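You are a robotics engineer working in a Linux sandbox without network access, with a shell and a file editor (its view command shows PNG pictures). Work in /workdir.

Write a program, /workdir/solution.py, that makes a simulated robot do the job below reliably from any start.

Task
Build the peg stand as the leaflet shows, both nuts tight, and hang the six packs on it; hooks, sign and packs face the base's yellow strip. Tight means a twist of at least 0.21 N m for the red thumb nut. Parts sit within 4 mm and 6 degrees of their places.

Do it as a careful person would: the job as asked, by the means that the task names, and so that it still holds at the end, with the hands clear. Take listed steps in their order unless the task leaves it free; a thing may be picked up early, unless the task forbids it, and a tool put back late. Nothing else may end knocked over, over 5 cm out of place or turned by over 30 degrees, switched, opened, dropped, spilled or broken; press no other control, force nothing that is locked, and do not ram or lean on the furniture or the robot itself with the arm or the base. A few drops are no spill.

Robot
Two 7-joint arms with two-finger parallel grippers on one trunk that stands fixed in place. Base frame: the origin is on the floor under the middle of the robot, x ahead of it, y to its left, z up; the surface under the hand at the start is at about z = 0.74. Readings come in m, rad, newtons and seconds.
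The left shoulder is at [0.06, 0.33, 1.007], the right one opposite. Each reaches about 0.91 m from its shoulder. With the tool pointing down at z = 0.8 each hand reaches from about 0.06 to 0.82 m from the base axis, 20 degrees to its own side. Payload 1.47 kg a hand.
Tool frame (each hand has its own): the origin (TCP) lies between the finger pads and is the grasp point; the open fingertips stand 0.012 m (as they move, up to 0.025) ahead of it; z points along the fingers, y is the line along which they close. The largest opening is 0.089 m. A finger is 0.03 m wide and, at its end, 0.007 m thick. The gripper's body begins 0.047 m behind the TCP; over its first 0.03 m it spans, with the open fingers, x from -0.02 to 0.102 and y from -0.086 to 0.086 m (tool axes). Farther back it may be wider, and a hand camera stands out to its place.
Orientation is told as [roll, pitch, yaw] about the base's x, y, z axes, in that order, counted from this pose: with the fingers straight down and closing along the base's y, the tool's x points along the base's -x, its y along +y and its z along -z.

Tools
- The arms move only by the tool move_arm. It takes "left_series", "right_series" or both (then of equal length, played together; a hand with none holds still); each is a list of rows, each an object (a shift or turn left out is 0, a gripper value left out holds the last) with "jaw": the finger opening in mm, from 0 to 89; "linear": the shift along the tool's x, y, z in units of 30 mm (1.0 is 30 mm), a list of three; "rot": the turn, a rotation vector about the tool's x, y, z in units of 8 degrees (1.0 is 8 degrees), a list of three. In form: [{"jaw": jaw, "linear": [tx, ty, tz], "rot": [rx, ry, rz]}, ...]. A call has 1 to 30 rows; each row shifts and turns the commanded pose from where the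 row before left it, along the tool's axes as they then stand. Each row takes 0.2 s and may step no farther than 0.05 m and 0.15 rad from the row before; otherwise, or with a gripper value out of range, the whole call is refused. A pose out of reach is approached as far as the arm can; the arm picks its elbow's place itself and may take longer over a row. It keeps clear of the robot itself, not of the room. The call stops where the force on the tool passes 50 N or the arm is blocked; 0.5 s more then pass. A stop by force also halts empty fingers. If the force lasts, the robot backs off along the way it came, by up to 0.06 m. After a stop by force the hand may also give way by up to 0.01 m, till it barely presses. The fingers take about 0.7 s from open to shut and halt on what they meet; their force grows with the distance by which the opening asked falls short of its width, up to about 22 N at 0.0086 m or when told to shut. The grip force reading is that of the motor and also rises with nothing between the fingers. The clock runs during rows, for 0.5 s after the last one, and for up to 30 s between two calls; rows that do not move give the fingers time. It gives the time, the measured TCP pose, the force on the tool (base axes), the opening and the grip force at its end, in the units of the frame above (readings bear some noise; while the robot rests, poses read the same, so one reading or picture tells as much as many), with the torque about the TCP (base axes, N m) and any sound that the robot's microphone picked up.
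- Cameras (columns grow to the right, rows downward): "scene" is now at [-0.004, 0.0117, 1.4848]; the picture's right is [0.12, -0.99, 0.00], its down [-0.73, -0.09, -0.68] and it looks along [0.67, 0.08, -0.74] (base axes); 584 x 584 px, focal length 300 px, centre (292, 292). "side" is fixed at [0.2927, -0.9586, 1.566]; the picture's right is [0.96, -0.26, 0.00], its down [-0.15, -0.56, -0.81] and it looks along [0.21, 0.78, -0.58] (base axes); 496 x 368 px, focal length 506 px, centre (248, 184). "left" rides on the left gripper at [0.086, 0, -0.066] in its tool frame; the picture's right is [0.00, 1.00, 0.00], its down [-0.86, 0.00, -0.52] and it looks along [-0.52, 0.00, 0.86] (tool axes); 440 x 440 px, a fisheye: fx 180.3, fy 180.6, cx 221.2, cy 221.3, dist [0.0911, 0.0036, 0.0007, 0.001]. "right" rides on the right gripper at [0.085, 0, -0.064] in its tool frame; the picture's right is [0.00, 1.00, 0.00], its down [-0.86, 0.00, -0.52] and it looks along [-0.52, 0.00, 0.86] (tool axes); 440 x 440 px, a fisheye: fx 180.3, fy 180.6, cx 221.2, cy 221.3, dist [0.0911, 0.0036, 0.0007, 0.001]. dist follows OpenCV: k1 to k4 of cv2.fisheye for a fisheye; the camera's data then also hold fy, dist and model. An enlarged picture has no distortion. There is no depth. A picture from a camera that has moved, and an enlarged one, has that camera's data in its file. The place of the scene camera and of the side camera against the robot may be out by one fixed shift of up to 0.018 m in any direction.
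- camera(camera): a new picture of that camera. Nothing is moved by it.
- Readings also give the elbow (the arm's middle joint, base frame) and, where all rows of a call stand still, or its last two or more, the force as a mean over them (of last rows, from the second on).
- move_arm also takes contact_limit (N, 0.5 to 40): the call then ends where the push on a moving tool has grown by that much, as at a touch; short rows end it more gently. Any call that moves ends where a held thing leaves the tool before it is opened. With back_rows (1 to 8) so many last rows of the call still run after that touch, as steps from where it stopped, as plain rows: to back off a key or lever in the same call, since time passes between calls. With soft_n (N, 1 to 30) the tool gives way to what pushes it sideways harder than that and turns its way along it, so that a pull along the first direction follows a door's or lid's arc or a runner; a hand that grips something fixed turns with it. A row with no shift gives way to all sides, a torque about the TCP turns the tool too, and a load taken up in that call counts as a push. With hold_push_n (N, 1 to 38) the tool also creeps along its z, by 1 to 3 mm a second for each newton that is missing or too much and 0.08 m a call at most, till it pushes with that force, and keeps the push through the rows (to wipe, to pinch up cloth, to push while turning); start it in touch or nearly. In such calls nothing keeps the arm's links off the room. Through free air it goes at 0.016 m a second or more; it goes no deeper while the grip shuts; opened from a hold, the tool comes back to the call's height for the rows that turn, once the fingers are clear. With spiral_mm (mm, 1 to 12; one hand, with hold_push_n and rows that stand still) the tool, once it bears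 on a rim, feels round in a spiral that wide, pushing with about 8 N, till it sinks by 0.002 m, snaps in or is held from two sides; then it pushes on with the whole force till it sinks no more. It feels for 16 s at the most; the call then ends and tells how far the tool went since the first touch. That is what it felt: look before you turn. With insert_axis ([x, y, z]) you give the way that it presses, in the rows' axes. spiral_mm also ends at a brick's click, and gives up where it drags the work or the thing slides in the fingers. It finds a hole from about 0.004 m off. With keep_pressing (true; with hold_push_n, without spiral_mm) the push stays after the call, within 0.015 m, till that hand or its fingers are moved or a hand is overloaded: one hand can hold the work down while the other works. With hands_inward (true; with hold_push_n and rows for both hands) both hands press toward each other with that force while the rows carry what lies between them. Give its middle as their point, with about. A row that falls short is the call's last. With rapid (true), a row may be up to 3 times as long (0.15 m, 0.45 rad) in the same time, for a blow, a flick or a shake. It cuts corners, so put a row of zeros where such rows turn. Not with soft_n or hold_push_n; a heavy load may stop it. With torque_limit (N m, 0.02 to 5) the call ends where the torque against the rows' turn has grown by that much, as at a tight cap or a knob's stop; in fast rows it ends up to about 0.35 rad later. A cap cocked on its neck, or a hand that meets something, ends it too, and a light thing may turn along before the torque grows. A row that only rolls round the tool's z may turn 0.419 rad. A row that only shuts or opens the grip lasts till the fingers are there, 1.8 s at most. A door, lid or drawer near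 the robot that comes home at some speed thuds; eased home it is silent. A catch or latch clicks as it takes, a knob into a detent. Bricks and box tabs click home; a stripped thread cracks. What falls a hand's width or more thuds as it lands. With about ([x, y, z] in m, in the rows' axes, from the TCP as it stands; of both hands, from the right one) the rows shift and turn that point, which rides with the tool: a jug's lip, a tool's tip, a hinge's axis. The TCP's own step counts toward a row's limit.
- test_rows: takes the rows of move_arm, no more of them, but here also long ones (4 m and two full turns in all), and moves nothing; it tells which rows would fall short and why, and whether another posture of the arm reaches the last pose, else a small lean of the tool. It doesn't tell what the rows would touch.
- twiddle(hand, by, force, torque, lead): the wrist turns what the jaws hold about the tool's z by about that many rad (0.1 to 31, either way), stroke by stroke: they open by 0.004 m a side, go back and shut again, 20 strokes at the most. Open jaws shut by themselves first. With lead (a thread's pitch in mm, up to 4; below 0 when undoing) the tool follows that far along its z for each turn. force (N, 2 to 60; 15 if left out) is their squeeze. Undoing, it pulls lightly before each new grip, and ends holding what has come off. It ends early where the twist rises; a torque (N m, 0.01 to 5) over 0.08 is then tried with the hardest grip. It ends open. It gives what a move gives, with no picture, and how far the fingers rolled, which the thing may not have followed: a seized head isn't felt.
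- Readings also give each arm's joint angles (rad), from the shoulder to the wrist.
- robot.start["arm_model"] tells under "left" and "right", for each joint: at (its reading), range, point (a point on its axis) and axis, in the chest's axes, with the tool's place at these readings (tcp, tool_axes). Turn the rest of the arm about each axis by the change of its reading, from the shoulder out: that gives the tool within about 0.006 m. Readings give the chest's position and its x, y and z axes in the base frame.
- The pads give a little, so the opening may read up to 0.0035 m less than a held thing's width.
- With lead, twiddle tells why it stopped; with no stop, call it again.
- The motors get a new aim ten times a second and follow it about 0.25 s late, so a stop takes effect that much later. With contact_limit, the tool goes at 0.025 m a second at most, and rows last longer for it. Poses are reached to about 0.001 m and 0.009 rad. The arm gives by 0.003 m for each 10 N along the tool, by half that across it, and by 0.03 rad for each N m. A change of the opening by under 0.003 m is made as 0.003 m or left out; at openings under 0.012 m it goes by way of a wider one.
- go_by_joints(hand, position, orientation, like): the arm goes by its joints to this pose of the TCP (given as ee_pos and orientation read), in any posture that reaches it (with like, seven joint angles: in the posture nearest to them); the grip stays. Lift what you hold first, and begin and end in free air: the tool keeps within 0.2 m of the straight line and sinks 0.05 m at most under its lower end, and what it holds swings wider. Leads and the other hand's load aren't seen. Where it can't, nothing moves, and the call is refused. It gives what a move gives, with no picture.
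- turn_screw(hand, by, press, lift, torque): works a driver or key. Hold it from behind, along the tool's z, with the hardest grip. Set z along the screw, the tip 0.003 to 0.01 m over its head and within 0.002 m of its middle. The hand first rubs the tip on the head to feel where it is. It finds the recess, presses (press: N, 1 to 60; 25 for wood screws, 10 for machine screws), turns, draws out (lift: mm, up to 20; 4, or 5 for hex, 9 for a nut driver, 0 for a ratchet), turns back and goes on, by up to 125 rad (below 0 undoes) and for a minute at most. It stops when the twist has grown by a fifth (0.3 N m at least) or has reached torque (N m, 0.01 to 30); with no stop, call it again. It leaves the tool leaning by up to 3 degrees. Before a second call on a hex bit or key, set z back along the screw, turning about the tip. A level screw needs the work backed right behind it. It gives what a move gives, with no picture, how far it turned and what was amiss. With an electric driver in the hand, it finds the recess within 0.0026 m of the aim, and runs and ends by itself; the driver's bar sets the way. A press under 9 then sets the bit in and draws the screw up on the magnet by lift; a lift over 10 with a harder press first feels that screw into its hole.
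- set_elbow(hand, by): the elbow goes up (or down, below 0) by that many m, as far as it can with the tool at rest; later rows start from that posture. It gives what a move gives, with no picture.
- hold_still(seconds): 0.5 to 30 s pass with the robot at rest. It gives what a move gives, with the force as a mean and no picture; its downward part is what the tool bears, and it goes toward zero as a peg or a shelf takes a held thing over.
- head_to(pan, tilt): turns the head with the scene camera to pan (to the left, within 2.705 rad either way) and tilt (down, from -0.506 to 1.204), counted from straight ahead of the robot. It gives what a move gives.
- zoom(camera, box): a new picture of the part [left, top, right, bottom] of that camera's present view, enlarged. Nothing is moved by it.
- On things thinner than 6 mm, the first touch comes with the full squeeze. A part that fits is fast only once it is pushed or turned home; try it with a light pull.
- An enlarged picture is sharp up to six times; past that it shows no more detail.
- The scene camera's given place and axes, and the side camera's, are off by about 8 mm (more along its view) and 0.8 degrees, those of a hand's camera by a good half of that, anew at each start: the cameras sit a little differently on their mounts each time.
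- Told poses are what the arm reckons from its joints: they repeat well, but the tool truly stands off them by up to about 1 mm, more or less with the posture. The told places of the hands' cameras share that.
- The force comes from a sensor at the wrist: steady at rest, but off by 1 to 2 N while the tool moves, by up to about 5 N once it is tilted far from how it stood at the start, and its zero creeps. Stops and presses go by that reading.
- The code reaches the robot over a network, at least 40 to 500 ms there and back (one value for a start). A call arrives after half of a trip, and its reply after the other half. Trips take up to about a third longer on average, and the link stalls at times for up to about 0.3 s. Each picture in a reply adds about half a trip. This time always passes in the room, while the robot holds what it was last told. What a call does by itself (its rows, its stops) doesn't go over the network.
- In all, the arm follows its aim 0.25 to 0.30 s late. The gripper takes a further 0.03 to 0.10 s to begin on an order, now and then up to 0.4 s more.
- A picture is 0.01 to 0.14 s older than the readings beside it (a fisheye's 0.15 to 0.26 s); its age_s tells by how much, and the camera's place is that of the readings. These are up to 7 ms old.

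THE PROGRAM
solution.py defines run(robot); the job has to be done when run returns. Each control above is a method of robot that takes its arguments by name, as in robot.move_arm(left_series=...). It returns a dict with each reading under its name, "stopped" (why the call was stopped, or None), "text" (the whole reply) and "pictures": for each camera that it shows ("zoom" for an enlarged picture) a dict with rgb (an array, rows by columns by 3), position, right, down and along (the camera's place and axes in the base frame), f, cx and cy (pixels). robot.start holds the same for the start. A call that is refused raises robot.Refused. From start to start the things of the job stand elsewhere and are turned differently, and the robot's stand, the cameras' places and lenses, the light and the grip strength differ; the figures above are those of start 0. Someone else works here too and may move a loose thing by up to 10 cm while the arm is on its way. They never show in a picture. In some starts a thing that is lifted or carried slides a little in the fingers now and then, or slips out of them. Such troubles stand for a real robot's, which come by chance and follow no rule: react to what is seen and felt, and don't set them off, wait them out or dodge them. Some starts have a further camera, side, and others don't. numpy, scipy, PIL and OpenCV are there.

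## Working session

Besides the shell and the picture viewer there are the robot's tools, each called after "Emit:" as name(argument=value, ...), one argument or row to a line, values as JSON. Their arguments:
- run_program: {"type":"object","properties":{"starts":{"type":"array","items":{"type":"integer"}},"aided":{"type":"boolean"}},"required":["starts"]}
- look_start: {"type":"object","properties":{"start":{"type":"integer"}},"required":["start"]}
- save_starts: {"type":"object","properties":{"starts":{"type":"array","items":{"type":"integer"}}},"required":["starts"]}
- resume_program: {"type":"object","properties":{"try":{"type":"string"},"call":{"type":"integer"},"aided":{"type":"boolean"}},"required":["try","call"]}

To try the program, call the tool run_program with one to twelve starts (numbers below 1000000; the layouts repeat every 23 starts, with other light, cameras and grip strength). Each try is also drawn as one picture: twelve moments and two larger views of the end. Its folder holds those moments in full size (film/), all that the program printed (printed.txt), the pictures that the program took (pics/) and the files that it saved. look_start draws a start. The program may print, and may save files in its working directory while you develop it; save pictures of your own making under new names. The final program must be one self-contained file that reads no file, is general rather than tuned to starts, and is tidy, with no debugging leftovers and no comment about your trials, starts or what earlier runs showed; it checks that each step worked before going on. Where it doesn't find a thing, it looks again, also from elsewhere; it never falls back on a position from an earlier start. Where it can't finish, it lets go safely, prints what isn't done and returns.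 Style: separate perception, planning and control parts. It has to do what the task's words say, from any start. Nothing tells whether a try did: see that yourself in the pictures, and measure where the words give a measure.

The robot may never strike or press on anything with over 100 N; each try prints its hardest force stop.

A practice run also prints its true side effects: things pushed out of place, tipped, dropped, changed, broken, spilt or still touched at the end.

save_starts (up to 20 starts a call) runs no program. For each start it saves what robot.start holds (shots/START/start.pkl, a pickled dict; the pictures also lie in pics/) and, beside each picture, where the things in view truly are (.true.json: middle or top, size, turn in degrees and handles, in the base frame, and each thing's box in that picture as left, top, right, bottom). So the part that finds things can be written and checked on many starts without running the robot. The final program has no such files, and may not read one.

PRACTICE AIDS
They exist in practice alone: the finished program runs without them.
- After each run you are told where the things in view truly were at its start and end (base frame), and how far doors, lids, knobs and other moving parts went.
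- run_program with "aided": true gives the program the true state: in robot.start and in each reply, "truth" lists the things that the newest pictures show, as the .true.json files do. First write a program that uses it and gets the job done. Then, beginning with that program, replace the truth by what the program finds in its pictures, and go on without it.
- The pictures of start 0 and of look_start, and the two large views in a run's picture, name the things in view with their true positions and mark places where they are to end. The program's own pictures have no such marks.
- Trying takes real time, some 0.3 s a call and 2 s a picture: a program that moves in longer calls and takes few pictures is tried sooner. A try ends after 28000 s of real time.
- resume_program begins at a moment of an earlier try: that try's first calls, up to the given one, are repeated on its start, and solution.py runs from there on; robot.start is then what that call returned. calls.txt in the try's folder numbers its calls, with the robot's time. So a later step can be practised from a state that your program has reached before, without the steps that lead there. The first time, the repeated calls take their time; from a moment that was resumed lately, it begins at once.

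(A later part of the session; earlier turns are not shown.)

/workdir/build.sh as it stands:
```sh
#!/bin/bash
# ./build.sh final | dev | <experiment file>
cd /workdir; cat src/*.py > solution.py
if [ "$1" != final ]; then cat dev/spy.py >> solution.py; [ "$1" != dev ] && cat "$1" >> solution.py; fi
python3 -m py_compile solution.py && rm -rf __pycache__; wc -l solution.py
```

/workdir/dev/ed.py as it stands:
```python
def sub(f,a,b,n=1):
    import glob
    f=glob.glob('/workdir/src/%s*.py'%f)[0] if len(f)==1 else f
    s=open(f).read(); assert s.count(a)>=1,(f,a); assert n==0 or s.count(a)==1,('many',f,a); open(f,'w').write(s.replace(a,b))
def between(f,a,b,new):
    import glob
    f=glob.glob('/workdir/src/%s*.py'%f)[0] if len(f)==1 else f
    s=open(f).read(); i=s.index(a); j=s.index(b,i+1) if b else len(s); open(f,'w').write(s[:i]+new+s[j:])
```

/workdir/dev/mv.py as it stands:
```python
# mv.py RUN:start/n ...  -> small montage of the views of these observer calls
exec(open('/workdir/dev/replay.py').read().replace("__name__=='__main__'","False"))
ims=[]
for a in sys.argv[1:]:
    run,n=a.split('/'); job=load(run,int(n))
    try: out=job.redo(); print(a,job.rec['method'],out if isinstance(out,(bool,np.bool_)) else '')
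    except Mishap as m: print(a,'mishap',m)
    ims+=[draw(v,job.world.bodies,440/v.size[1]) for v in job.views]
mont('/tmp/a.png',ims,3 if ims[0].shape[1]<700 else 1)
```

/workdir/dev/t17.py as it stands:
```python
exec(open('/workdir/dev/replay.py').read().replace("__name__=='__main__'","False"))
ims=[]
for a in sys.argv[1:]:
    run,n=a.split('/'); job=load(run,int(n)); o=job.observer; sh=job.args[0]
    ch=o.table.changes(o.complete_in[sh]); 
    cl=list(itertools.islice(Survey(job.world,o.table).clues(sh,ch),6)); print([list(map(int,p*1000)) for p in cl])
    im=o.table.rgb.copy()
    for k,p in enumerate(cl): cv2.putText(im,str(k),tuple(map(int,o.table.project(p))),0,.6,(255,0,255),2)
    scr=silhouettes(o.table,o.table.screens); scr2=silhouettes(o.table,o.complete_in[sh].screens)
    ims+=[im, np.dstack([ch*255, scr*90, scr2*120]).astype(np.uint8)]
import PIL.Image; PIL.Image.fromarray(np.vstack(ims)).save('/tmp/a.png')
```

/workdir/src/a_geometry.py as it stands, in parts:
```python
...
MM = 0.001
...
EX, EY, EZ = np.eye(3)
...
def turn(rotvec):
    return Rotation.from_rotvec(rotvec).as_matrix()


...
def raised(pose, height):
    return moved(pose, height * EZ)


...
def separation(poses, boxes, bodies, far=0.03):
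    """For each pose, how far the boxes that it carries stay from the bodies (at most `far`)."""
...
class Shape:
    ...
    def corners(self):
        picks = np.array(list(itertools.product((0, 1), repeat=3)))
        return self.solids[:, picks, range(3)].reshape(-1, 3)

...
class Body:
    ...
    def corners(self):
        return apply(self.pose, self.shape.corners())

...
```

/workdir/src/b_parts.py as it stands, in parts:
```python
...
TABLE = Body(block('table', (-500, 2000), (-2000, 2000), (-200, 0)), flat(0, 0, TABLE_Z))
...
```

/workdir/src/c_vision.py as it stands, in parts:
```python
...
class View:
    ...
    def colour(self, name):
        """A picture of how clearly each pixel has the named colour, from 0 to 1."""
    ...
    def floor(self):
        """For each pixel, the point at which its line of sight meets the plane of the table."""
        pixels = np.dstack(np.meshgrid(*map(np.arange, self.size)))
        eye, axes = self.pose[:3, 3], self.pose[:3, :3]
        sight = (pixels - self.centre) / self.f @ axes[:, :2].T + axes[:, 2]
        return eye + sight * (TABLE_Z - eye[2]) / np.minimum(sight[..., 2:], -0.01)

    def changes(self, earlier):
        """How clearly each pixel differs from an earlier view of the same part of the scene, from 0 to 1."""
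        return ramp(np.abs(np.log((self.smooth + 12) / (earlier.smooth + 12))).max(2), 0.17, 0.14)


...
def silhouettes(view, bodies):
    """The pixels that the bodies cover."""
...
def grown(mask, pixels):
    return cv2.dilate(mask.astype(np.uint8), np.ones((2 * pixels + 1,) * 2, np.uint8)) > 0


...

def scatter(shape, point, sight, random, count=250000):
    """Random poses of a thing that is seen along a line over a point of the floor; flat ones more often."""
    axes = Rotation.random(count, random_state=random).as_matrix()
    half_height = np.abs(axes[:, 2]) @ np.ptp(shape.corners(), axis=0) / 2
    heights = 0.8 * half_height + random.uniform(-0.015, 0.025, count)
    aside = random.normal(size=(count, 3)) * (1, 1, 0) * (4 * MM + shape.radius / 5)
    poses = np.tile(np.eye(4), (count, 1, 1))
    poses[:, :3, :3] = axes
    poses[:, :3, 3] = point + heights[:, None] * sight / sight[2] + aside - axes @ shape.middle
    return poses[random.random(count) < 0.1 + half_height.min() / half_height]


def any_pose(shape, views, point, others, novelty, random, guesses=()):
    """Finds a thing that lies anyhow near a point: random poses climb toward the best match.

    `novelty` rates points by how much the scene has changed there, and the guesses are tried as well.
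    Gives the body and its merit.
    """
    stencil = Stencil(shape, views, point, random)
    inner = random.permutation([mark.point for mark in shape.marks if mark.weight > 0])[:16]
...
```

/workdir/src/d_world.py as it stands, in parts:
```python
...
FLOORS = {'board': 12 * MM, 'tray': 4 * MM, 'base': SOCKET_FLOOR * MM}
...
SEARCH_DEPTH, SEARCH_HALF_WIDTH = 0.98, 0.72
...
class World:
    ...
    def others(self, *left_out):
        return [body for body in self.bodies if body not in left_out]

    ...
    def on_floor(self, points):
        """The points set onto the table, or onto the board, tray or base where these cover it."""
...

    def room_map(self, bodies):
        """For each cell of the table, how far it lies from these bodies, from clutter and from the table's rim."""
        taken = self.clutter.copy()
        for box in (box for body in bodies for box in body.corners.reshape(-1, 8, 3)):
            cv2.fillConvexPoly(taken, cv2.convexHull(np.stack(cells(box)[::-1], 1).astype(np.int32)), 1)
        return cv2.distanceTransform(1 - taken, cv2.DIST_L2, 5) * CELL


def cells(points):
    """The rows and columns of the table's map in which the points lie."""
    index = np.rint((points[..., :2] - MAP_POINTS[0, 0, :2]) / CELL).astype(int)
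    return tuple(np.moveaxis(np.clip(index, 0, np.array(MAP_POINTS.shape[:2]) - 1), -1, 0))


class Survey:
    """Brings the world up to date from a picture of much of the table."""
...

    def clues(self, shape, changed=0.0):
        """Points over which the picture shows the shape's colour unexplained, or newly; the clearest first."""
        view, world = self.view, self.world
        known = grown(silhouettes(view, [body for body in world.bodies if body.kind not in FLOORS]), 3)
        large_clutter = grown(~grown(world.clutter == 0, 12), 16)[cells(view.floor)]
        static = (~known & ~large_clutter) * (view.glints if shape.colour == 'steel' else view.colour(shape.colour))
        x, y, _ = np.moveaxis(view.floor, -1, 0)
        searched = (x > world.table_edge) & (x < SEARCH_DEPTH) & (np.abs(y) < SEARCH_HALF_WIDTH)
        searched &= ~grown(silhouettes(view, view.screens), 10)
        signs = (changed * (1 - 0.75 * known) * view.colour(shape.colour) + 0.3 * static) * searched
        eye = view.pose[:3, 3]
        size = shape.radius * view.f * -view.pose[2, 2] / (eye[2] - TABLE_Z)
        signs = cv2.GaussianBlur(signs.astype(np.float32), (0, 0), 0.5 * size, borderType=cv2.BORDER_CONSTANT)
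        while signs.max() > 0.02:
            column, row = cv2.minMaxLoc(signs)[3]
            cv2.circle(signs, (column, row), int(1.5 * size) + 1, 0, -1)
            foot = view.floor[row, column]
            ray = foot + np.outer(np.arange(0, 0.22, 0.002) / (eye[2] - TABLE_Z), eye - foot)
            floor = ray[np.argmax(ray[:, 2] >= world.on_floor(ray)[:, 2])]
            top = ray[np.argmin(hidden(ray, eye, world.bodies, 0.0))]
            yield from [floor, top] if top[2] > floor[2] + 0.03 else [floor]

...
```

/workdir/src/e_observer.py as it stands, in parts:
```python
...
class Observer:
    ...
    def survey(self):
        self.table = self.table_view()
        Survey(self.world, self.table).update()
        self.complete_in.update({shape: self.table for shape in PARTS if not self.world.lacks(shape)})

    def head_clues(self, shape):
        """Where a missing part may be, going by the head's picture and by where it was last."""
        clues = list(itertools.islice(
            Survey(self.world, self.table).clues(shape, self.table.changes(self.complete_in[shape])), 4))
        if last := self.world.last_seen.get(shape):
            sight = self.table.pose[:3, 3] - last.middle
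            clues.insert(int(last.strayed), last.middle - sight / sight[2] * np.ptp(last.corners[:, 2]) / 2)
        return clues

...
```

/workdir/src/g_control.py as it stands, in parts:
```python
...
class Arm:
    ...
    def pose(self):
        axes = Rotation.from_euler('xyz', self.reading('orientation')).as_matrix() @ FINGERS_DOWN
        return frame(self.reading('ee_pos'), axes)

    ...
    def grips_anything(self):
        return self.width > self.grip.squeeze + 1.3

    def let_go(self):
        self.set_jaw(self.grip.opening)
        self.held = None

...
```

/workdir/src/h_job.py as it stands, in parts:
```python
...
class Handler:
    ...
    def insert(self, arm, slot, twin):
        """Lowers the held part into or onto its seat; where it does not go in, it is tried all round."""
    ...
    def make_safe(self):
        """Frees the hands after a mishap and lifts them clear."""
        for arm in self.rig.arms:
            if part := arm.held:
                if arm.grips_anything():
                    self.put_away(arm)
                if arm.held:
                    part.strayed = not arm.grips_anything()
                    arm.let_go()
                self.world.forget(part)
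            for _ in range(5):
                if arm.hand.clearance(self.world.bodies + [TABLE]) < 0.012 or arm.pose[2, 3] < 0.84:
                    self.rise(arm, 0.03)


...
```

```bash
cd /workdir && python3 dev/t17.py 29:420/208; grep -E "head_clues|study" runs/029_start420/log.txt | cut -c1-150 | awk '/head_clues/ || /True/' | head -40
```

```text
[[457, 602, 740], [619, 646, 741], [429, 470, 740], [384, 6, 740], [581, 221, 740], [875, -691, 740]]
 o0034 head_clues 0.1s nut [[544, 260, 740], [653, 319, 752]] lack ['nut'] 
 o0045 study 7.2s nut at [544.4 260.2 740. ]: True lack ['nut'] nut e[0.3 1.  1. ] a8 t0/0
 o0045 head_clues 0.1s nut [[653, 319, 752]] lack ['nut'] 
 o0058 study 6.5s nut at [653.7 319.9 752. ]: True  nut e[-0.9 -0.6  2.8] a4 t0/0
 o0086 head_clues 0.2s sign [[515, 20, 764], [527, 45, 740], [846, 117, 740], [487, -164, 740], [607, 265, 740]] lack ['sign'] 
 o0099 study 7.9s sign at [515.3  20.4 765. ]: True  sign e[-2.3 -0.1  4.2] a-1 t5/0
 o0123 head_clues 0.2s sign [[541, -420, 744], [531, -417, 740], [699, 68, 740], [308, -401, 740]] lack ['sign'] 
 o0135 study 7.9s sign at [ 541.2 -420.5  744.7]: True  sign e[-1.   0.1  0.9] a-1 t0/0
 o0208 head_clues 0.2s post [[457, 602, 740], [515, 149, 805], [619, 646, 741], [429, 470, 740], [384, 6, 740]] lack ['post'] 
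 o0460 head_clues 0.2s post [[460, 602, 740], [515, 149, 805], [624, 647, 740], [399, 467, 740], [384, 5, 740]] lack ['post'] 
 o0715 head_clues 0.2s post [[460, 602, 740], [515, 149, 805], [624, 647, 740], [412, 467, 740], [384, 5, 740]] lack ['post'] 
 o0983 head_clues 0.2s post [[460, 602, 740], [515, 149, 805], [624, 647, 740], [399, 467, 740], [383, 4, 740]] lack ['post'] 
 o1224 head_clues 0.2s post [[460, 602, 740], [515, 149, 805], [624, 647, 740], [399, 467, 740], [384, 4, 740]] lack ['post'] 
 o1463 head_clues 0.2s post [[460, 602, 740], [515, 149, 805], [624, 647, 740], [412, 467, 740], [384, 4, 740]] lack ['post'] 
 o1710 head_clues 0.2s post [[458, 601, 741], [515, 149, 805], [624, 647, 740], [411, 466, 741], [384, 4, 740]] lack ['post'] 
 o1977 head_clues 0.2s post [[460, 602, 740], [515, 149, 805], [624, 647, 740], [412, 467, 740], [384, 5, 740]] lack ['post'] 
 o2116 study 7.5s post at [492.1 221.6 740. ]: True  post e[0.  0.5 1.7] a0 t0/0
 o2167 head_clues 0.2s post [[456, 10, 778], [460, 602, 740], [624, 647, 740], [463, 19, 750], [412, 467, 740]] lack ['post'] 
 o2215 study 7.5s post at [463.   19.9 750. ]: True  post e[-0.4  1.6  1.9] a-5 t0/0
 o2355 head_clues 0.2s hook [[552, 220, 740], [546, 321, 907], [501, 263, 740], [520, -568, 740], [567, -689, 740]] lack ['hook'] 
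 o2368 study 5.3s hook at [552.5 220.9 740. ]: True  hook e[ 0.8 -0.4  1.1] a-42 t89/90
 o2393 head_clues 0.2s hook [[415, -81, 741], [432, -94, 740], [520, -568, 740], [379, -53, 740], [523, 258, 740]] lack ['hook'] 
 o2406 study 4.7s hook at [415.6 -81.2 741.7]: True  hook e[ 0.3  0.6 -0.4] a159 t91/90
 o2426 head_clues 0.2s hook [[377, 19, 740], [471, -44, 935], [520, -568, 740], [355, -35, 740], [523, 257, 740]] lack ['hook'] 
 o2438 study 5.4s hook at [377.3  19.9 740. ]: True  hook e[-0.4  0.9  2.2] a-2 t4/0
 o2462 head_clues 0.2s hook [[403, 149, 740], [464, 100, 957], [520, -568, 740], [427, 209, 740], [523, 258, 740]] lack ['hook'] 
 o2475 study 4.9s hook at [403.8 149.9 740. ]: True  hook e[ 0.4 -1.5 -1.1] a-3 t4/0
 o2551 head_clues 0.2s nut [[532, 264, 740], [537, 267, 740]] lack ['nut'] 
 o2562 study 8.4s nut at [532.  264.3 740.5]: True  nut e[0.3 0.8 2.3] a-6 t0/0
 o2616 head_clues 0.2s nut [[537, 265, 740], [533, 263, 776]] lack ['nut'] 
 o2628 study 7.8s nut at [537.1 265.9 740. ]: True  nut e[0.  0.7 1.9] a-3 t0/0
 o2847 head_clues 0.2s blue [[572, -595, 740], [606, 117, 868], [636, 147, 740], [733, -579, 740]] lack ['blue'] 
 o2991 head_clues 0.2s blue [[571, -596, 740], [606, 117, 868], [636, 147, 740], [733, -579, 740]] lack ['blue'] 
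 o3138 head_clues 0.2s blue [[572, -596, 740], [606, 117, 868], [636, 147, 740], [733, -579, 740]] lack ['blue'] 
 o3283 head_clues 0.2s blue [[572, -595, 740], [606, 117, 868], [636, 147, 740], [733, -580, 740]] lack ['blue'] 
 o3428 head_clues 0.2s blue [[571, -596, 740], [606, 117, 868], [638, 147, 740], [733, -579, 740]] lack ['blue'] 
 o3574 head_clues 0.2s blue [[573, -597, 740], [606, 117, 868], [638, 147, 740], [733, -579, 740]] lack ['blue'] 
 o3614 study 10.0s blue at [638.1 147.8 740. ]: True  blue e[9.2 0.6 4.7] a176 t21/0
 o3626 head_clues 0.2s blue [[595, 128, 748], [572, -596, 740], [636, 147, 740], [733, -579, 740]] lack ['blue'] 
 o3638 study 11.8s blue at [595.7 128.4 748.9]: True  blue e[-0.3  0.9  1.4] a-0 t0/0
```

View /tmp/a.png

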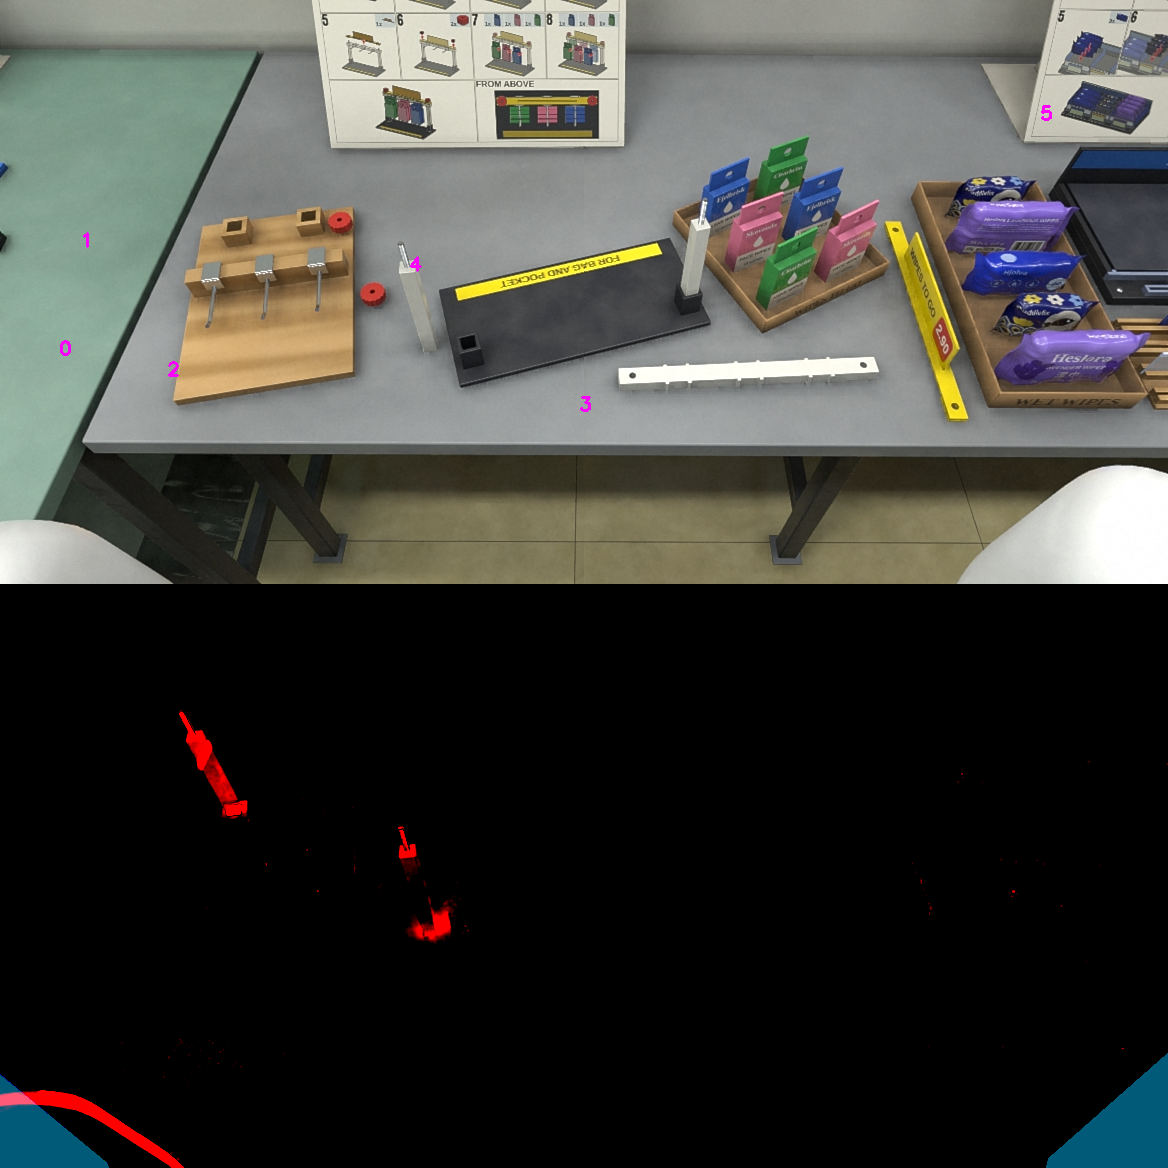

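```bash
cd /workdir && grep -E "study" runs/029_start420/log.txt | cut -c1-120 | awk -F'o' '{print}' | grep blue | head -12; python3 dev/mv.py 29:420/2887 2>&1 | tail -3; ls runs/029_start420/o28*
```

```text
 o2859 study 8.7s blue at [ 572.1 -595.2  740. ]: False lack ['blue'] 
 o2873 study 10.0s blue at [606.4 118.  868.5]: False lack ['blue'] 
 o2886 study 9.2s blue at [636.5 147.7 740. ]: False lack ['blue'] 
 o2901 study 9.2s blue at [ 733.3 -579.1  740. ]: False lack ['blue'] 
 o2922 study 9.4s blue at [523.  138.9 750. ]: False lack ['blue'] 
 o2935 study 9.3s blue at [499.5 211.8 740. ]: False lack ['blue'] 
 o2975 study 9.3s blue at [ 543.7 -603.7  740. ]: False lack ['blue'] 
 o2987 study 8.8s blue at [ 478.6 -553.9  740. ]: False lack ['blue'] 
 o3003 study 8.4s blue at [ 572.  -596.4  740. ]: False lack ['blue'] 
 o3018 study 9.4s blue at [606.4 118.  868.5]: False lack ['blue'] 
 o3031 study 9.1s blue at [636.4 147.7 740. ]: False lack ['blue'] 
 o3046 study 8.9s blue at [ 733.2 -579.1  740. ]: False lack ['blue'] 
                            ~~~~^^^^^^^^^^^^
  File "<string>", line 11, in load
IndexError: list index out of range
runs/029_start420/o2807_align.pkl
runs/029_start420/o2820_seen_in.pkl
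runs/029_start420/o2824_survey.pkl
runs/029_start420/o2829_inspect.pkl
runs/029_start420/o2845_survey.pkl
runs/029_start420/o2847_head_clues.pkl
runs/029_start420/o2859_study.pkl
runs/029_start420/o2873_study.pkl
runs/029_start420/o2886_study.pkl
```

```bash
cd /workdir && python3 dev/mv.py 29:420/2886 29:420/2873 2>&1 | tail -3
```

```text
29:420/2886 study False
29:420/2873 study False
```

View /tmp/a.png

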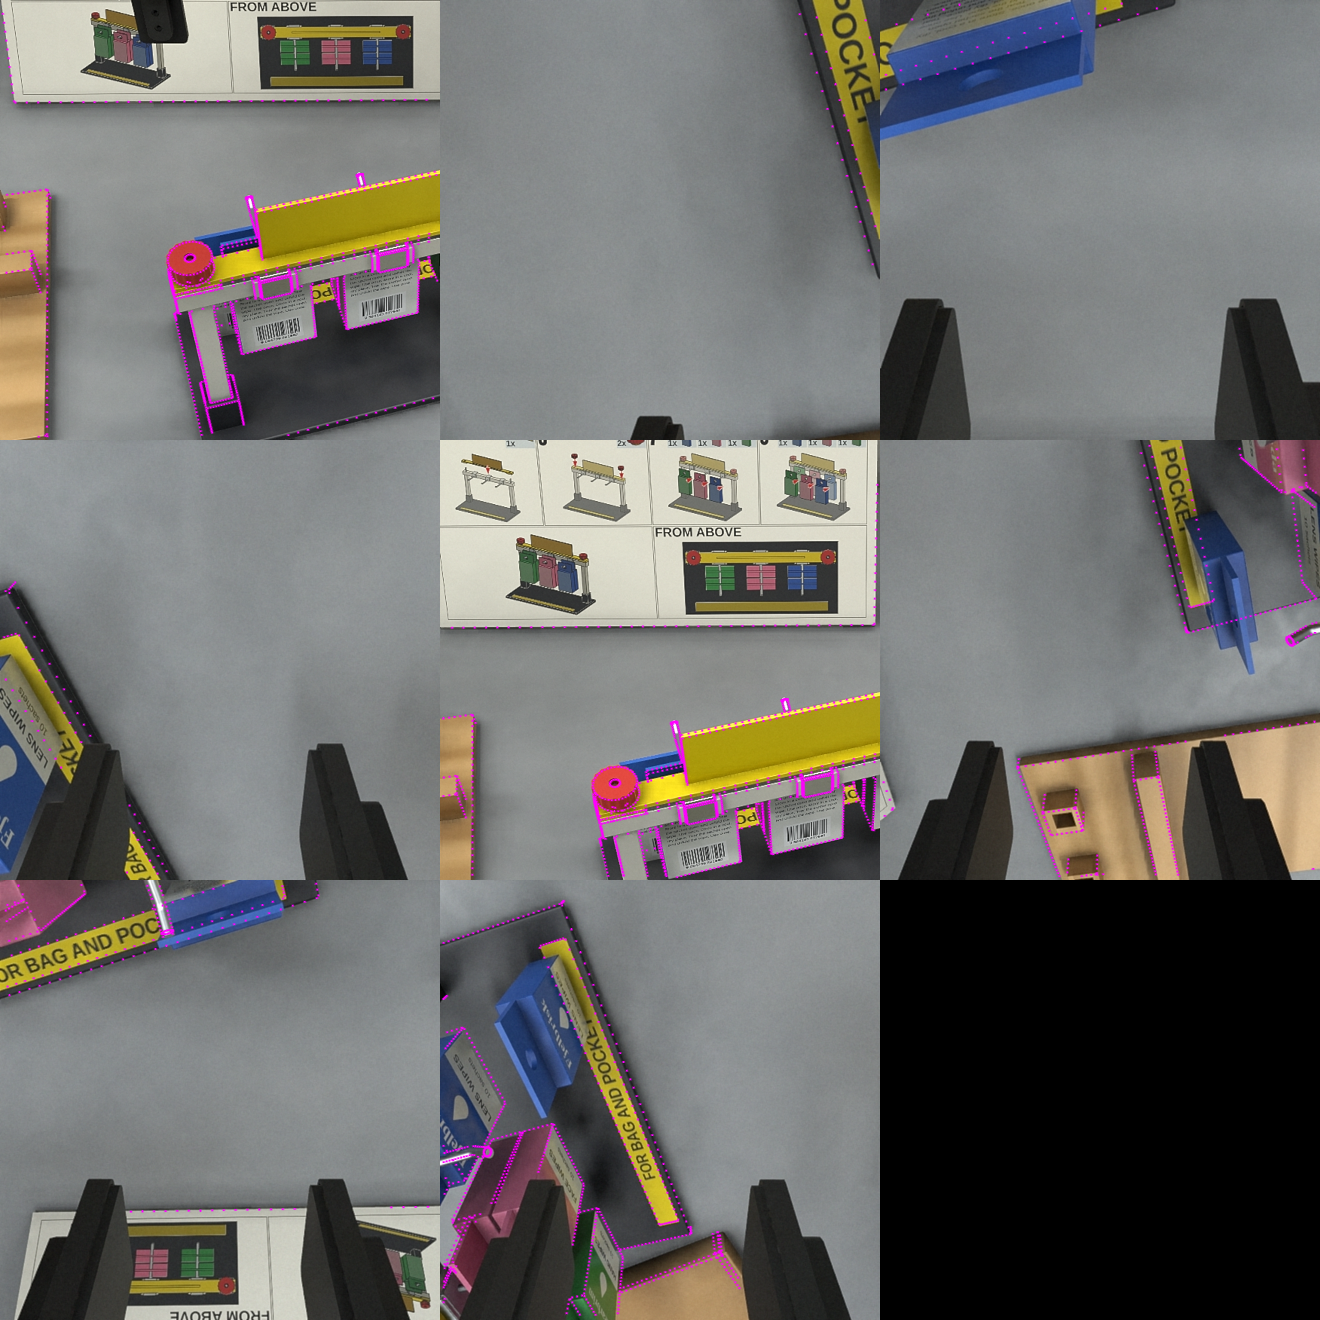

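```bash
cd /workdir && cat dev/t19.py dev/t10.py dev/x_chaos.py; grep -n "def vantage" -A22 src/f_planning.py
```

```text
# rank of the true place among the head's clues, over all recorded head_clues calls
exec(open('/workdir/dev/replay.py').read().replace("__name__=='__main__'","False"))
for r in sys.argv[1].split():
  for d in sorted(_g.glob('/workdir/runs/%03d_start*'%int(r))):
    for f in sorted(_g.glob(d+'/o*_head_clues.pkl'))[:14]:
        run='%s:%s'%(r,d.split('start')[1]); n=int(f.split('/o')[-1][:4]); job=load(run,n,method='head_clues'); sh=job.args[0]
        nxt=[g for g in sorted(_g.glob(d+'/o*_study.pkl')) if int(g.split('/o')[-1][:4])>n]; goal=None
        for g in nxt:
            rec=pickle.load(open(g,'rb'))
            if len(rec['after']['bodies'])>len(rec['before']['bodies']) and rec['args'][0][1]==_key(sh): goal=apply(rec['after']['bodies'][-1][1],sh.middle); break
        t0=time.time(); cl=job.redo(); eye=job.observer.table.pose[:3,3]
        off=[int(1000*np.linalg.norm(np.cross(p-goal,unit(eye-p)))) for p in cl] if goal is not None else len(cl)
        print(run,n,_key(sh),off,'%.1fs'%(time.time()-t0))
# replay studies: t10.py RUN:start/n ... ; prints merit, error; montage
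exec(open('/workdir/dev/replay.py').read().replace("__name__=='__main__'","False"))
_ap=any_pose
def any_pose(*a,**k):
    global LAST; LAST=_ap(*a,**k); return LAST
ims=[]
for a in sys.argv[1:]:
    run,n=a.split('/'); job=load(run,int(n)); out=job.redo(); b,m=LAST
    print(a,out,'merit %.2f'%m,job.spy.err(b)); sh=job.args[0]
    if 0:
        last=job.rec['before']['last'].get(_key(sh))
        if last: b2,m2=locate(sh,last[0],job.views,job.world.others(b),8,2); print('   from last: %.2f'%m2,job.spy.err(b2))
    ims+=[draw(v,job.world.others(b)*0+[b],330/v.size[1]) for v in job.views]
mont('/tmp/a.png',ims,4)

def experiment(spy, job):
    rng = np.random.default_rng(int(1e5 * abs(spy.start['left_ee_pos'][0] * spy.start['right_ee_pos'][1])))
    chance = dict(post=0.15, bar=0.3, sign=0.3, hook=0.3, nut=0.15, pack=0.1); drops = collections.Counter(); call = job.rig.call
    def call2(control, **kw):
        arm = next((a for a in job.rig.arms if a.held and a.name + '_series' in kw), None)
        if control == 'move_arm' and arm and len(kw) == 1 and sys._getframe(3).f_code.co_name in ('travel', 'lift'):
            key, kind = arm.name + '_series', arm.held.kind; rows = kw[key]
            if len(rows) >= 4 and drops[kind] < 1 + (kind in ('hook', 'pack')) and rng.random() < chance[kind] * min(1, 0.2 + len(rows) / 25):
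                rows = [dict(r) for r in rows[:rng.integers(len(rows)) + 3]]; rows[max(0, len(rows) - 3)]['jaw'] = min(89, arm.grip.width + 22)
                call(control, **{key: rows}); spy.hold_still(seconds=0.7); call(control, **{key: [{'jaw': arm.grip.squeeze}]}); drops[kind] += 1
                print(' CHAOS #%d' % spy.n, _key(arm.held.shape), _show(arm.held.pose))
                return 'the held thing left the tool'
        return call(control, **kw)
    job.rig.call = call2
    _run(spy)
187:def vantage(arm, point, yaw, height, obstacles):
188-    """A pose from which the hand's camera looks down at a point, facing along the yaw, or as near as it gets."""
189-    back = 0.6 * (height + 0.065) - 0.086
190-    stance = np.r_[point[:2] - back * np.array([math.cos(yaw), math.sin(yaw)]), point[2] + height, 0, 0, yaw]
191-    stance[0] = max(stance[0], 0.3)
192-    for _ in range(20):
193-        tool = tools_of(within_reach(arm, stance, 0.03))[0]
194-        if Body(hand_shape(89, HAND_PAD), tool).clearance(obstacles, 0.05) > 0.04:
195-            break
196-        stance[:3] += (-0.01, 0, 0.012)
197-    return tool
198-
199-
200-# ---------------------------------------------------------------------------
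201-# Planning: grips, relays and the place of the base
202-# ---------------------------------------------------------------------------
203-
204-HOP_COST, STEEPEST = 2.5, 62 * DEG
205-HOPELESS = 50.0
206-Hop = collections.namedtuple('Hop', 'arm grip part source target onto')
207-
208-
209-def way_out(shape, poses, tools, grip):
```

```bash
cd /workdir && cat src/f_planning.py | head -300
```

```text
# ---------------------------------------------------------------------------
# Planning: reach and routes
# ---------------------------------------------------------------------------

WRIST_BACK, WRIST_OFFSET, ARM_LENGTH = 0.247, 0.076, 0.649
TWIST_RANGE = (-15 * DEG, 375 * DEG)
LEAST_REACH, CRUISE_CLEARANCE, HAND_PAD = 0.010, 0.028, 2.0
STANCE_SCALE = np.array([1, 1, 1, 0.16, 0.16, 0.16])


def wrist_from_shoulder(arm, tools):
    return tools[..., :3, 3] - WRIST_BACK * tools[..., :3, 2] - arm.shoulder


def reach_margin(arm, tools):
    """How far each tool pose lies inside the arm's range."""
    wrist = wrist_from_shoulder(arm, tools)
    along = (wrist * tools[..., :3, 2]).sum(-1)
    across = np.sqrt(np.maximum((wrist ** 2).sum(-1) - along ** 2, 0))
    return np.minimum(ARM_LENGTH - np.hypot(across - WRIST_OFFSET, along), wrist[..., 0] - 0.13)


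def bearing(arm, tools):
    wrist = wrist_from_shoulder(arm, tools)
    return np.arctan2(wrist[..., 1], wrist[..., 0])


def stance_of(tool):
    """A tool pose as six numbers: its position, the swing of the fingers from straight down, and its yaw."""
    axis = np.cross(-EZ, tool[:3, 2])
    swing = axis / np.sinc(math.acos(np.clip(-tool[2, 2], -1, 1)) / math.pi)
    return np.r_[tool[:3, 3], swing[:2], yaw_of(turn(-swing) @ tool[:3, :3] @ FINGERS_DOWN)]


def tools_of(stances):
    stances = np.reshape(stances, (-1, 6))
    tools = np.tile(np.eye(4), (len(stances), 1, 1))
    tools[:, :3, 3] = stances[:, :3]
    tools[:, :3, :3] = turn(stances[:, 3:] * (1, 1, 0)) @ turn(stances[:, 3:] * (0, 0, 1)) @ FINGERS_DOWN
    return tools


def present_stance(arm):
    """The arm's stance, with the yaw wound as far as the wrist's last joint is."""
    stance = stance_of(arm.pose)
    expected = bearing(arm, arm.pose) + arm.sign * (arm.joints[6] + 195 * DEG)
    stance[5] = expected + wrap(stance[5] - expected)
    return stance


def within_reach(arm, stance, margin):
    """The stance drawn toward the shoulder until it has this margin."""
    stance = np.array(stance)
    for _ in range(4):
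        short = max(0.0, margin - reach_margin(arm, tools_of(stance))[0])
        stance[:2] -= short * unit(stance[:2] - (0.35, 0.7 * arm.shoulder[1]))
    return stance


def outlines(arm, start, end):
    """Rough ways from one stance to another, as lists of stances."""
    yield [start, end]
    lowest, rng = max(start[2], end[2]), np.random.default_rng(1)
    for height in lowest + np.array([0.0, 0.025, 0.055, 0.09, 0.13, 0.18, 0.24]):
        up, down = (within_reach(arm, np.r_[s[:2], height, s[3:]], 0.015) for s in (start, end))
        yield [start, up, down, end]
        for _ in range(10):
            middle = np.r_[rng.uniform((0.3, -0.2), (0.62, 0.2)) + (0, 0.4 * arm.shoulder[1]), height, 0, 0, 0]
            turn_from, turn_to = (within_reach(arm, np.r_[middle[:3], s[3:]], 0.02) for s in (start, end))
            yield [start, up, turn_from, turn_to, down, end]
            yield [start, up, (turn_from + turn_to) / 2, down, end]


def stance_gap(a, b):
    return np.linalg.norm((np.asarray(a) - b) * STANCE_SCALE, axis=-1)


def stances_along(way):
    return np.vstack([way[0]] + [np.linspace(a, b, 2 + int(stance_gap(a, b) / 0.012))[1:]
                                 for a, b in zip(way, way[1:]) if stance_gap(a, b) > MM])


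class Passage:
    """The room that a tool and its load have between two stances."""

    def __init__(self, arm, start, end, obstacles):
        self.arm, self.ends, self.obstacles = arm, np.array([start, end]), obstacles
        self.end_room = self.room(tools_of(self.ends))[:, None]
        self.least_reach = min(LEAST_REACH, *reach_margin(arm, tools_of(self.ends))) - 2 * MM
        self.random = np.random.default_rng(2)

    def room(self, tools):
        arm = self.arm
        room = separation(tools, hand_shape(round(arm.width), HAND_PAD).solids, self.obstacles, CRUISE_CLEARANCE)
        if arm.held:
            room = np.minimum(room, separation(tools @ arm.offset, arm.held.shape.solids, self.obstacles,
                                               CRUISE_CLEARANCE))
        return room

    def tolls(self, stances):
        """What it costs to pass through each stance: more close to things, endless too close or out of reach."""
        tools, from_ends = tools_of(stances), stance_gap(stances, self.ends[:, None])
        room = self.room(tools)
        needed = np.minimum((self.end_room - 1.5 * MM + 0.1 * from_ends).min(0), 0.008)
        wanted = np.minimum((self.end_room + 0.6 * from_ends).min(0), CRUISE_CLEARANCE)
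        allowed = (room >= needed) & (reach_margin(self.arm, tools) >= self.least_reach)
        return np.where(allowed, 6 * np.maximum(wanted - room, 0), np.inf)

    def cost(self, way):
        return stance_gap(way[:-1], way[1:]).sum() + self.tolls(stances_along(way)).sum()

    def explore(self):
        """A way found by growing random trees from both ends until they meet, or None."""
        trees = [[[end]] for end in self.ends]
        for attempt in range(500):
            share, spread = self.random.uniform(-0.5, 1.5), self.random.choice((0.03, 0.08, 0.15))
            aim = self.ends[0] + np.clip(share, 0, 1) * (self.ends[1] - self.ends[0])
            aim = aim + spread * self.random.normal(size=6) * (1, 1, 1, 2, 2, 4)
            tips = {}
            for side in (attempt % 2, 1 - attempt % 2):
                branch = trees[side][stance_gap([branch[-1] for branch in trees[side]], aim).argmin()]
                stances = stances_along([branch[-1], aim])
                free = np.argmax(np.r_[np.isinf(self.tolls(stances)), True])
                trees[side] += [[*branch, stance] for stance in stances[max(free - 1, 0):0:-4]]
                tips[side] = [*branch, stances[max(free - 1, 0)]]
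                aim = tips[side][-1]
            if stance_gap(tips[0][-1], tips[1][-1]) < 2 * MM:
                return self.ease(tips[0] + tips[1][-2::-1])
        return None

    def ease(self, way):
        """The way made shorter and roomier by leaving out and shifting its corners."""
        for _ in range(150):
            if len(way) > 2:
                k = self.random.integers(1, len(way) - 1)
                shifted = way[k] + 0.012 * self.random.normal(size=6) / STANCE_SCALE
                way[k - 1:k + 2] = min(([way[k - 1], *corner, way[k + 1]] for corner in ([way[k]], [], [shifted])),
                                       key=self.cost)
        return way


def routes(arm, target, obstacles):
    """Ways for the tool to a pose that keep it and its load clear of the obstacles, the best first."""
    start, end = present_stance(arm), stance_of(target)
    queue, passages = [], []
    for winding in range(-2, 3):
        wound = end + (0, 0, 0, 0, 0, 2 * math.pi * winding)
        twist = arm.sign * (wound[5] - bearing(arm, target))
        if TWIST_RANGE[0] < twist < TWIST_RANGE[1]:
            strain = 0.5 * max(0.0, abs(twist - math.pi) - 160 * DEG)
            passages.append(Passage(arm, start, wound, obstacles))
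            queue += [(stance_gap(way[:-1], way[1:]).sum() + strain, passages[-1], way)
                      for way in outlines(arm, start, wound)]
    given = 0
    while queue and given < 8:
        queue.sort(key=lambda entry: -entry[0])
        cost, passage, way = queue.pop()
        if passage is None:
            given += 1
            yield [*tools_of(stances_along(way)), target]
        elif np.isfinite(toll := passage.tolls(stances_along(way)).sum()):
            queue.append((cost + toll, None, way))
    for passage in passages * 2:
        if way := passage.explore():
            yield [*tools_of(stances_along(way)), target]


def parking_twist(arm):
    return np.clip(arm.sign * (present_stance(arm)[5] - bearing(arm, arm.pose)), 60 * DEG, 290 * DEG)


def parking(arm):
    """A pose beside the work area, with the upper arm upright and the wrist wound as it is, but off its stops."""
    outward = arm.sign * 30 * DEG
    return frame(arm.shoulder + (0.47 * math.cos(outward), 0.47 * math.sin(outward), 0.06),
                 turn((outward + arm.sign * parking_twist(arm)) * EZ) @ FINGERS_DOWN)


def plain_posture(arm):
    """Rough joint angles for the parking pose with the elbow right above the line to the wrist."""
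    outward = bearing(arm, parking(arm))
    return [-arm.sign * outward, 0.0, 0.0, 1.8, 0.0, 1.4, parking_twist(arm) - math.pi]


def vantage(arm, point, yaw, height, obstacles):
    """A pose from which the hand's camera looks down at a point, facing along the yaw, or as near as it gets."""
    back = 0.6 * (height + 0.065) - 0.086
    stance = np.r_[point[:2] - back * np.array([math.cos(yaw), math.sin(yaw)]), point[2] + height, 0, 0, yaw]
    stance[0] = max(stance[0], 0.3)
    for _ in range(20):
        tool = tools_of(within_reach(arm, stance, 0.03))[0]
        if Body(hand_shape(89, HAND_PAD), tool).clearance(obstacles, 0.05) > 0.04:
            break
        stance[:3] += (-0.01, 0, 0.012)
    return tool


# ---------------------------------------------------------------------------
# Planning: grips, relays and the place of the base
# ---------------------------------------------------------------------------

HOP_COST, STEEPEST = 2.5, 62 * DEG
HOPELESS = 50.0
Hop = collections.namedtuple('Hop', 'arm grip part source target onto')


def way_out(shape, poses, tools, grip):
    """The shift that takes the open fingers off a thing and clear of it."""
    across, along = tools[..., :3, 1], tools[..., :3, 2]
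    away = EZ - across[..., 2:] * across - along
    away /= np.linalg.norm(away, axis=-1, keepdims=True) + 1e-9
    tips = tools[..., :3, 3] + fingertip(grip.width) * MM * along
    lowest = (tips * away).sum(-1) - 15 * MM * np.abs((tools[..., :3, 0] * away).sum(-1))
    corners = shape.corners() @ poses[..., :3, :3].swapaxes(-1, -2) + poses[..., None, :3, 3]
    return away * ((corners * away[..., None, :]).sum(-1).max(-1) - lowest + 12 * MM)[..., None]


def reach_cost(arm, tools):
    """The cost of working through the tool poses (..., step, 4, 4) with an arm; endless out of reach."""
    margin = reach_margin(arm, tools).min(-1)
    first = tools[..., 0, :, :]
    twist = arm.sign * (np.arctan2(-first[..., 0, 1], first[..., 1, 1]) - bearing(arm, first))
    cost = (1.5 * np.clip(1 - margin / 0.04, 0, 1) + 0.5 * np.clip(1 - np.abs(wrap(twist)) / (45 * DEG), 0, 1)
            + 3 * np.maximum(-arm.sign * first[..., 1, 3] - 0.08, 0))
    for failed in arm.failures:
        cost += 1.5 * (np.abs((first - failed) * (1, 1, 1, 25)).max((-1, -2)) < 0.15)
    return np.where(margin > LEAST_REACH, cost, np.inf)


def grip_options(shape, poses, entry, obstacles, arms=(), bias=0.0):
    """Each grip's cost at each pose, whatever the arm, and the tool poses that it passes through there.

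    `entry` is the thing's way in, as shifts in its own axes, or None for straight up and down.
    """
    poses = np.reshape(poses, (-1, 4, 4))
    ways = [raised(poses, 0.035)] if entry is None else [poses @ step for step in entry[:2]]
    costs = np.full((len(poses), len(shape.grips)), np.inf)
    tools = np.zeros((*costs.shape, 3 + len(ways), 4, 4))
    for g, grip in enumerate(shape.grips):
        at = poses @ grip.pose
        out = way_out(shape, poses, at, grip)
        tools[:, g] = np.stack([at, moved(at, out / 2), moved(at, out)] + [way @ grip.pose for way in ways], 1)
        costs[:, g] = grip.cost + 0.7 * (np.arccos(np.clip(-at[:, 2, 2], -1, 1)) / (45 * DEG)) ** 2
    costs += bias
    costs[-tools[:, :, 0, 2, 2] < math.cos(STEEPEST)] = np.inf
    if arms:
        costs[np.all([np.isinf(reach_cost(arm, tools)) for arm in arms], 0)] = np.inf
    for width, opening in {(grip.width, grip.opening) for grip in shape.grips}:
        alike = np.array([(grip.width, grip.opening) == (width, opening) for grip in shape.grips])
        tightest = np.full(costs.shape, 4 * MM)
        jaws = [(0, width + 5 * (entry is None)), (0, opening), (1, opening), (2, opening)]
        for step, jaw in jaws + [(3 + k, width) for k in range(len(ways))]:
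            open_ = np.isfinite(costs) & alike & (tightest > 0.3 * MM)
            room = separation(tools[open_][:, step], hand_shape(jaw, HAND_PAD).solids, obstacles, 4 * MM)
            tightest[open_] = np.minimum(tightest[open_], room)
        costs += np.where(tightest > 0.3 * MM, 1 - tightest / (4 * MM), np.inf)
    return costs, tools


def grip_costs(arms, shape, poses, entry, obstacles, bias=0.0):
    """The cost of each grip with each arm at each pose, as (pose, arm, grip)."""
    costs, tools = grip_options(shape, poses, entry, obstacles, arms, bias)
    return np.stack([costs + reach_cost(arm, tools) for arm in arms], 1)


def slot_bias(slot):
    """Rules out the grips with which a slot cannot be filled; a pack is led with the camera in front of it."""
    return np.array([0.0 if grip.firm and (slot.shape.kind != 'pack' or grip.pose[1, 0] < 0) else np.inf
                     for grip in slot.shape.grips])


def takings(arms, part, obstacles):
    """The poses in which a part may be gripped and the costs of the grips there.

    A part with rockings may be gripped aslant: it tips over into the line of the closing fingers.
    """
    twins = part.shape.twins(part.pose)
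    rockings = part.shape.rockings if lean_of(part.pose) < 8 * DEG else []
    sources = np.array([*twins, *(part.pose @ rocking for rocking in rockings)])
    costs = grip_costs(arms, part.shape, sources, None, obstacles)
    costs[len(twins):] += [1.2 if grip.cost == 0 else np.inf for grip in part.shape.grips]
    return sources, costs


def finger_room(world, arms, part):
    """Where the fingers will need to be to grip the other things that lie about."""
    fingers = []
    for body in world.others(part):
        if body.slot is None and body.kind in ('bar', 'sign', 'nut'):
            sources, costs = takings(arms, body, world.others(body, part) + [TABLE])
            k, _, g = np.unravel_index(costs.argmin(), costs.shape)
            grip = body.shape.grips[g]
            reach = grip.opening / 2 + 9
            fingers.append(Body(block('fingers', (-12, 12), (-reach, reach), (0, 20)), sources[k] @ grip.pose))
    return fingers


def resting_places(shape, room_map, wishes):
```

```bash
cd /workdir && cp -r src src_before_clues && cat dev/env.py | head -20 && cat > /tmp/e1.py <<'EOF'
exec(open('dev/ed.py').read())
between('c', 'def scatter(', 'def any_pose(', '''def scatter(shape, point, sight, random, count=250000):
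    """Random poses of a thing that is seen, perhaps just by its top, along a line over a point of the floor.

    Flat poses come more often than steep ones, and so do the shape's rests.
    """
    axes, resting = Rotation.random(count, random_state=random).as_matrix(), random.random(count) < 0.08
    rests = random.choice(shape.rests, resting.sum())[:, :3, :3]
    axes[resting] = turn(random.uniform(0, 2 * math.pi, (len(rests), 1)) * EZ) @ rests
    half_height = np.abs(axes[:, 2]) @ np.ptp(shape.corners(), axis=0) / 2
    heights = 0.8 * half_height + random.uniform(-0.015, 0.025, count)
    aside = random.normal(size=(count, 3)) * (1, 1, 0) * (4 * MM + shape.radius / 5)
    aside += np.outer(half_height * random.random(count) ** 2, sight / sight[2] - EZ)
    poses = np.tile(np.eye(4), (count, 1, 1))
    poses[:, :3, :3] = axes
    poses[:, :3, 3] = point + np.outer(heights, sight / sight[2]) + aside - axes @ shape.middle
    return poses[resting | (random.random(count) < 0.1 + half_height.min() / half_height)]


''')
between('d', '    def clues(self, shape', '        eye = view.pose[:3, 3]\n        size', '''    def signs(self, shape, earlier):
        """How much each pixel hints at a missing part: by a change since an earlier view, else by its colour."""
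        view, world = self.view, self.world
        known = grown(silhouettes(view, [body for body in world.bodies if body.kind not in FLOORS]), 3)
        if earlier:
            likely = np.maximum(view.colour(shape.colour), 0.3 * (1 - earlier.colour(shape.colour)))
            uncovered = grown(silhouettes(view, earlier.screens), 10)
            return view.changes(earlier) * likely * (1 - 0.75 * known) * ~uncovered
        large_clutter = grown(~grown(world.clutter == 0, 12), 16)[cells(view.floor)]
        return 0.2 * (~known & ~large_clutter) * (view.glints if shape.colour == 'steel' else view.colour(shape.colour))

    def clues(self, shape, earlier=None):
        """Points over which the picture hints at a missing part, the clearest first."""
        view, world = self.view, self.world
        x, y, _ = np.moveaxis(view.floor, -1, 0)
        searched = (x > world.table_edge) & (x < SEARCH_DEPTH) & (np.abs(y) < SEARCH_HALF_WIDTH)
        signs = self.signs(shape, earlier) * searched * ~grown(silhouettes(view, view.screens), 10)
''')
sub('d', 'while signs.max() > 0.02:', 'while signs.max() > 0.013:')
sub('d', '''    def room_map(self, bodies):''', '''    def landing(self, body):
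        """The pose in which a body that falls straight down first meets something."""
        poses = np.array([raised(body.pose, -drop) for drop in np.arange(0, 0.5, 2 * MM)])
        return poses[np.argmax(separation(poses, body.shape.solids, self.others(body) + [TABLE]) < 0)]

    def room_map(self, bodies):''')
between('e', '        clues = list(itertools.islice(\n', '        return clues', '''        survey = Survey(self.world, self.table)
        clues = [*itertools.islice(survey.clues(shape, self.complete_in[shape]), 3),
                 *itertools.islice(survey.clues(shape), 3)]
        if last := self.world.last_seen.get(shape):
            sight = self.table.pose[:3, 3] - last.middle
            clues.insert(int(last.strayed), last.middle - sight / sight[2] * np.ptp(last.corners[:, 2]) / 2)
            clues.insert(2, self.world.on_floor([last.middle])[0])
''')
sub('g', '''                    part.strayed = not arm.grips_anything()
                    arm.let_go()
''', '''                    part.strayed = not arm.grips_anything()
                    arm.let_go()
                    part.pose = self.world.landing(part)
''') if 'part.strayed = not' in open('src/g_control.py').read() else sub('h', '''                    part.strayed = not arm.grips_anything()
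                    arm.let_go()
''', '''                    part.strayed = not arm.grips_anything()
                    arm.let_go()
                    part.pose = self.world.landing(part)
''')
EOF
cat dev/ed.py; python3 /tmp/e1.py && ./build.sh dev && grep -n "def look_round" -A14 src/*.py | cut -d- -f3- | head -20
```

```text
import sys; sys.path.insert(0,'/workdir')
import glob as _g, json, pickle, time
for _f in sorted(_g.glob('/workdir/src/*.py')): exec(compile(open(_f).read(),_f,'exec'))
from mont import mont
np.set_printoptions(precision=3, suppress=True, linewidth=200)
def show(p): return '%s rv %s' % ((p[:3, 3] * 1000).round(1), (rotvec(p) / DEG).round(1))
def truth(s):
    T={}
    for f in _g.glob(f'/workdir/shots/{s}/pics/*.true.json'):
        for t in json.load(open(f))['things']: T[(t['name'],tuple(t['centre']))]=t
    return list(T.values())
def draw(v, bodies, k=2):
    im = cv2.resize(np.ascontiguousarray(v.rgb[..., ::-1]), None, fx=k, fy=k, interpolation=cv2.INTER_CUBIC)
    for b in bodies:
        for p in Outline(b, v, [c for c in bodies if c is not b]).pixels:
            cv2.circle(im, tuple(int(round(((c + .5) * k - .5) * 16)) for c in p), 8, (255, 0, 255), -1, cv2.LINE_AA, 4)
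    return im
def sub(f,a,b,n=1):
    import glob
    f=glob.glob('/workdir/src/%s*.py'%f)[0] if len(f)==1 else f
    s=open(f).read(); assert s.count(a)>=1,(f,a); assert n==0 or s.count(a)==1,('many',f,a); open(f,'w').write(s.replace(a,b))
def between(f,a,b,new):
    import glob
    f=glob.glob('/workdir/src/%s*.py'%f)[0] if len(f)==1 else f
    s=open(f).read(); i=s.index(a); j=s.index(b,i+1) if b else len(s); open(f,'w').write(s[:i]+new+s[j:])
2825 solution.py
src/h_job.py:64:    def look_round(self, point, shape):
        """Views from several sides of a point at which a thing of this shape may lie or stand."""
        arm, size = self.nearest_arm(point), shape.radius / MM
        unseen = [Body(block('unseen', (-size, size), (-size, size), (0, min(1.3 * size, 90))), frame(point))]
        aim, margin = point + min(0.3 * shape.radius, 0.02) * EZ, shape.radius + 0.03
        views = [self.observer.scene_view(aim, margin)]
        for yaw in np.array([90, 0, 270]) * DEG:
            with contextlib.suppress(Mishap):
                height = 0.2 if shape.kind == 'post' else 0.09 + 0.7 * shape.radius
                self.travel(arm, vantage(arm, aim, arm.sign * yaw, height, self.world.bodies + unseen), unseen)
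                views.append(self.observer.hand_view(arm, aim, margin))
        return [view for view in views if view]

    def grasp(self, hop):
        """Looks at a part from close by and grips it. Gives False if it lies so that a new plan is needed."""
```

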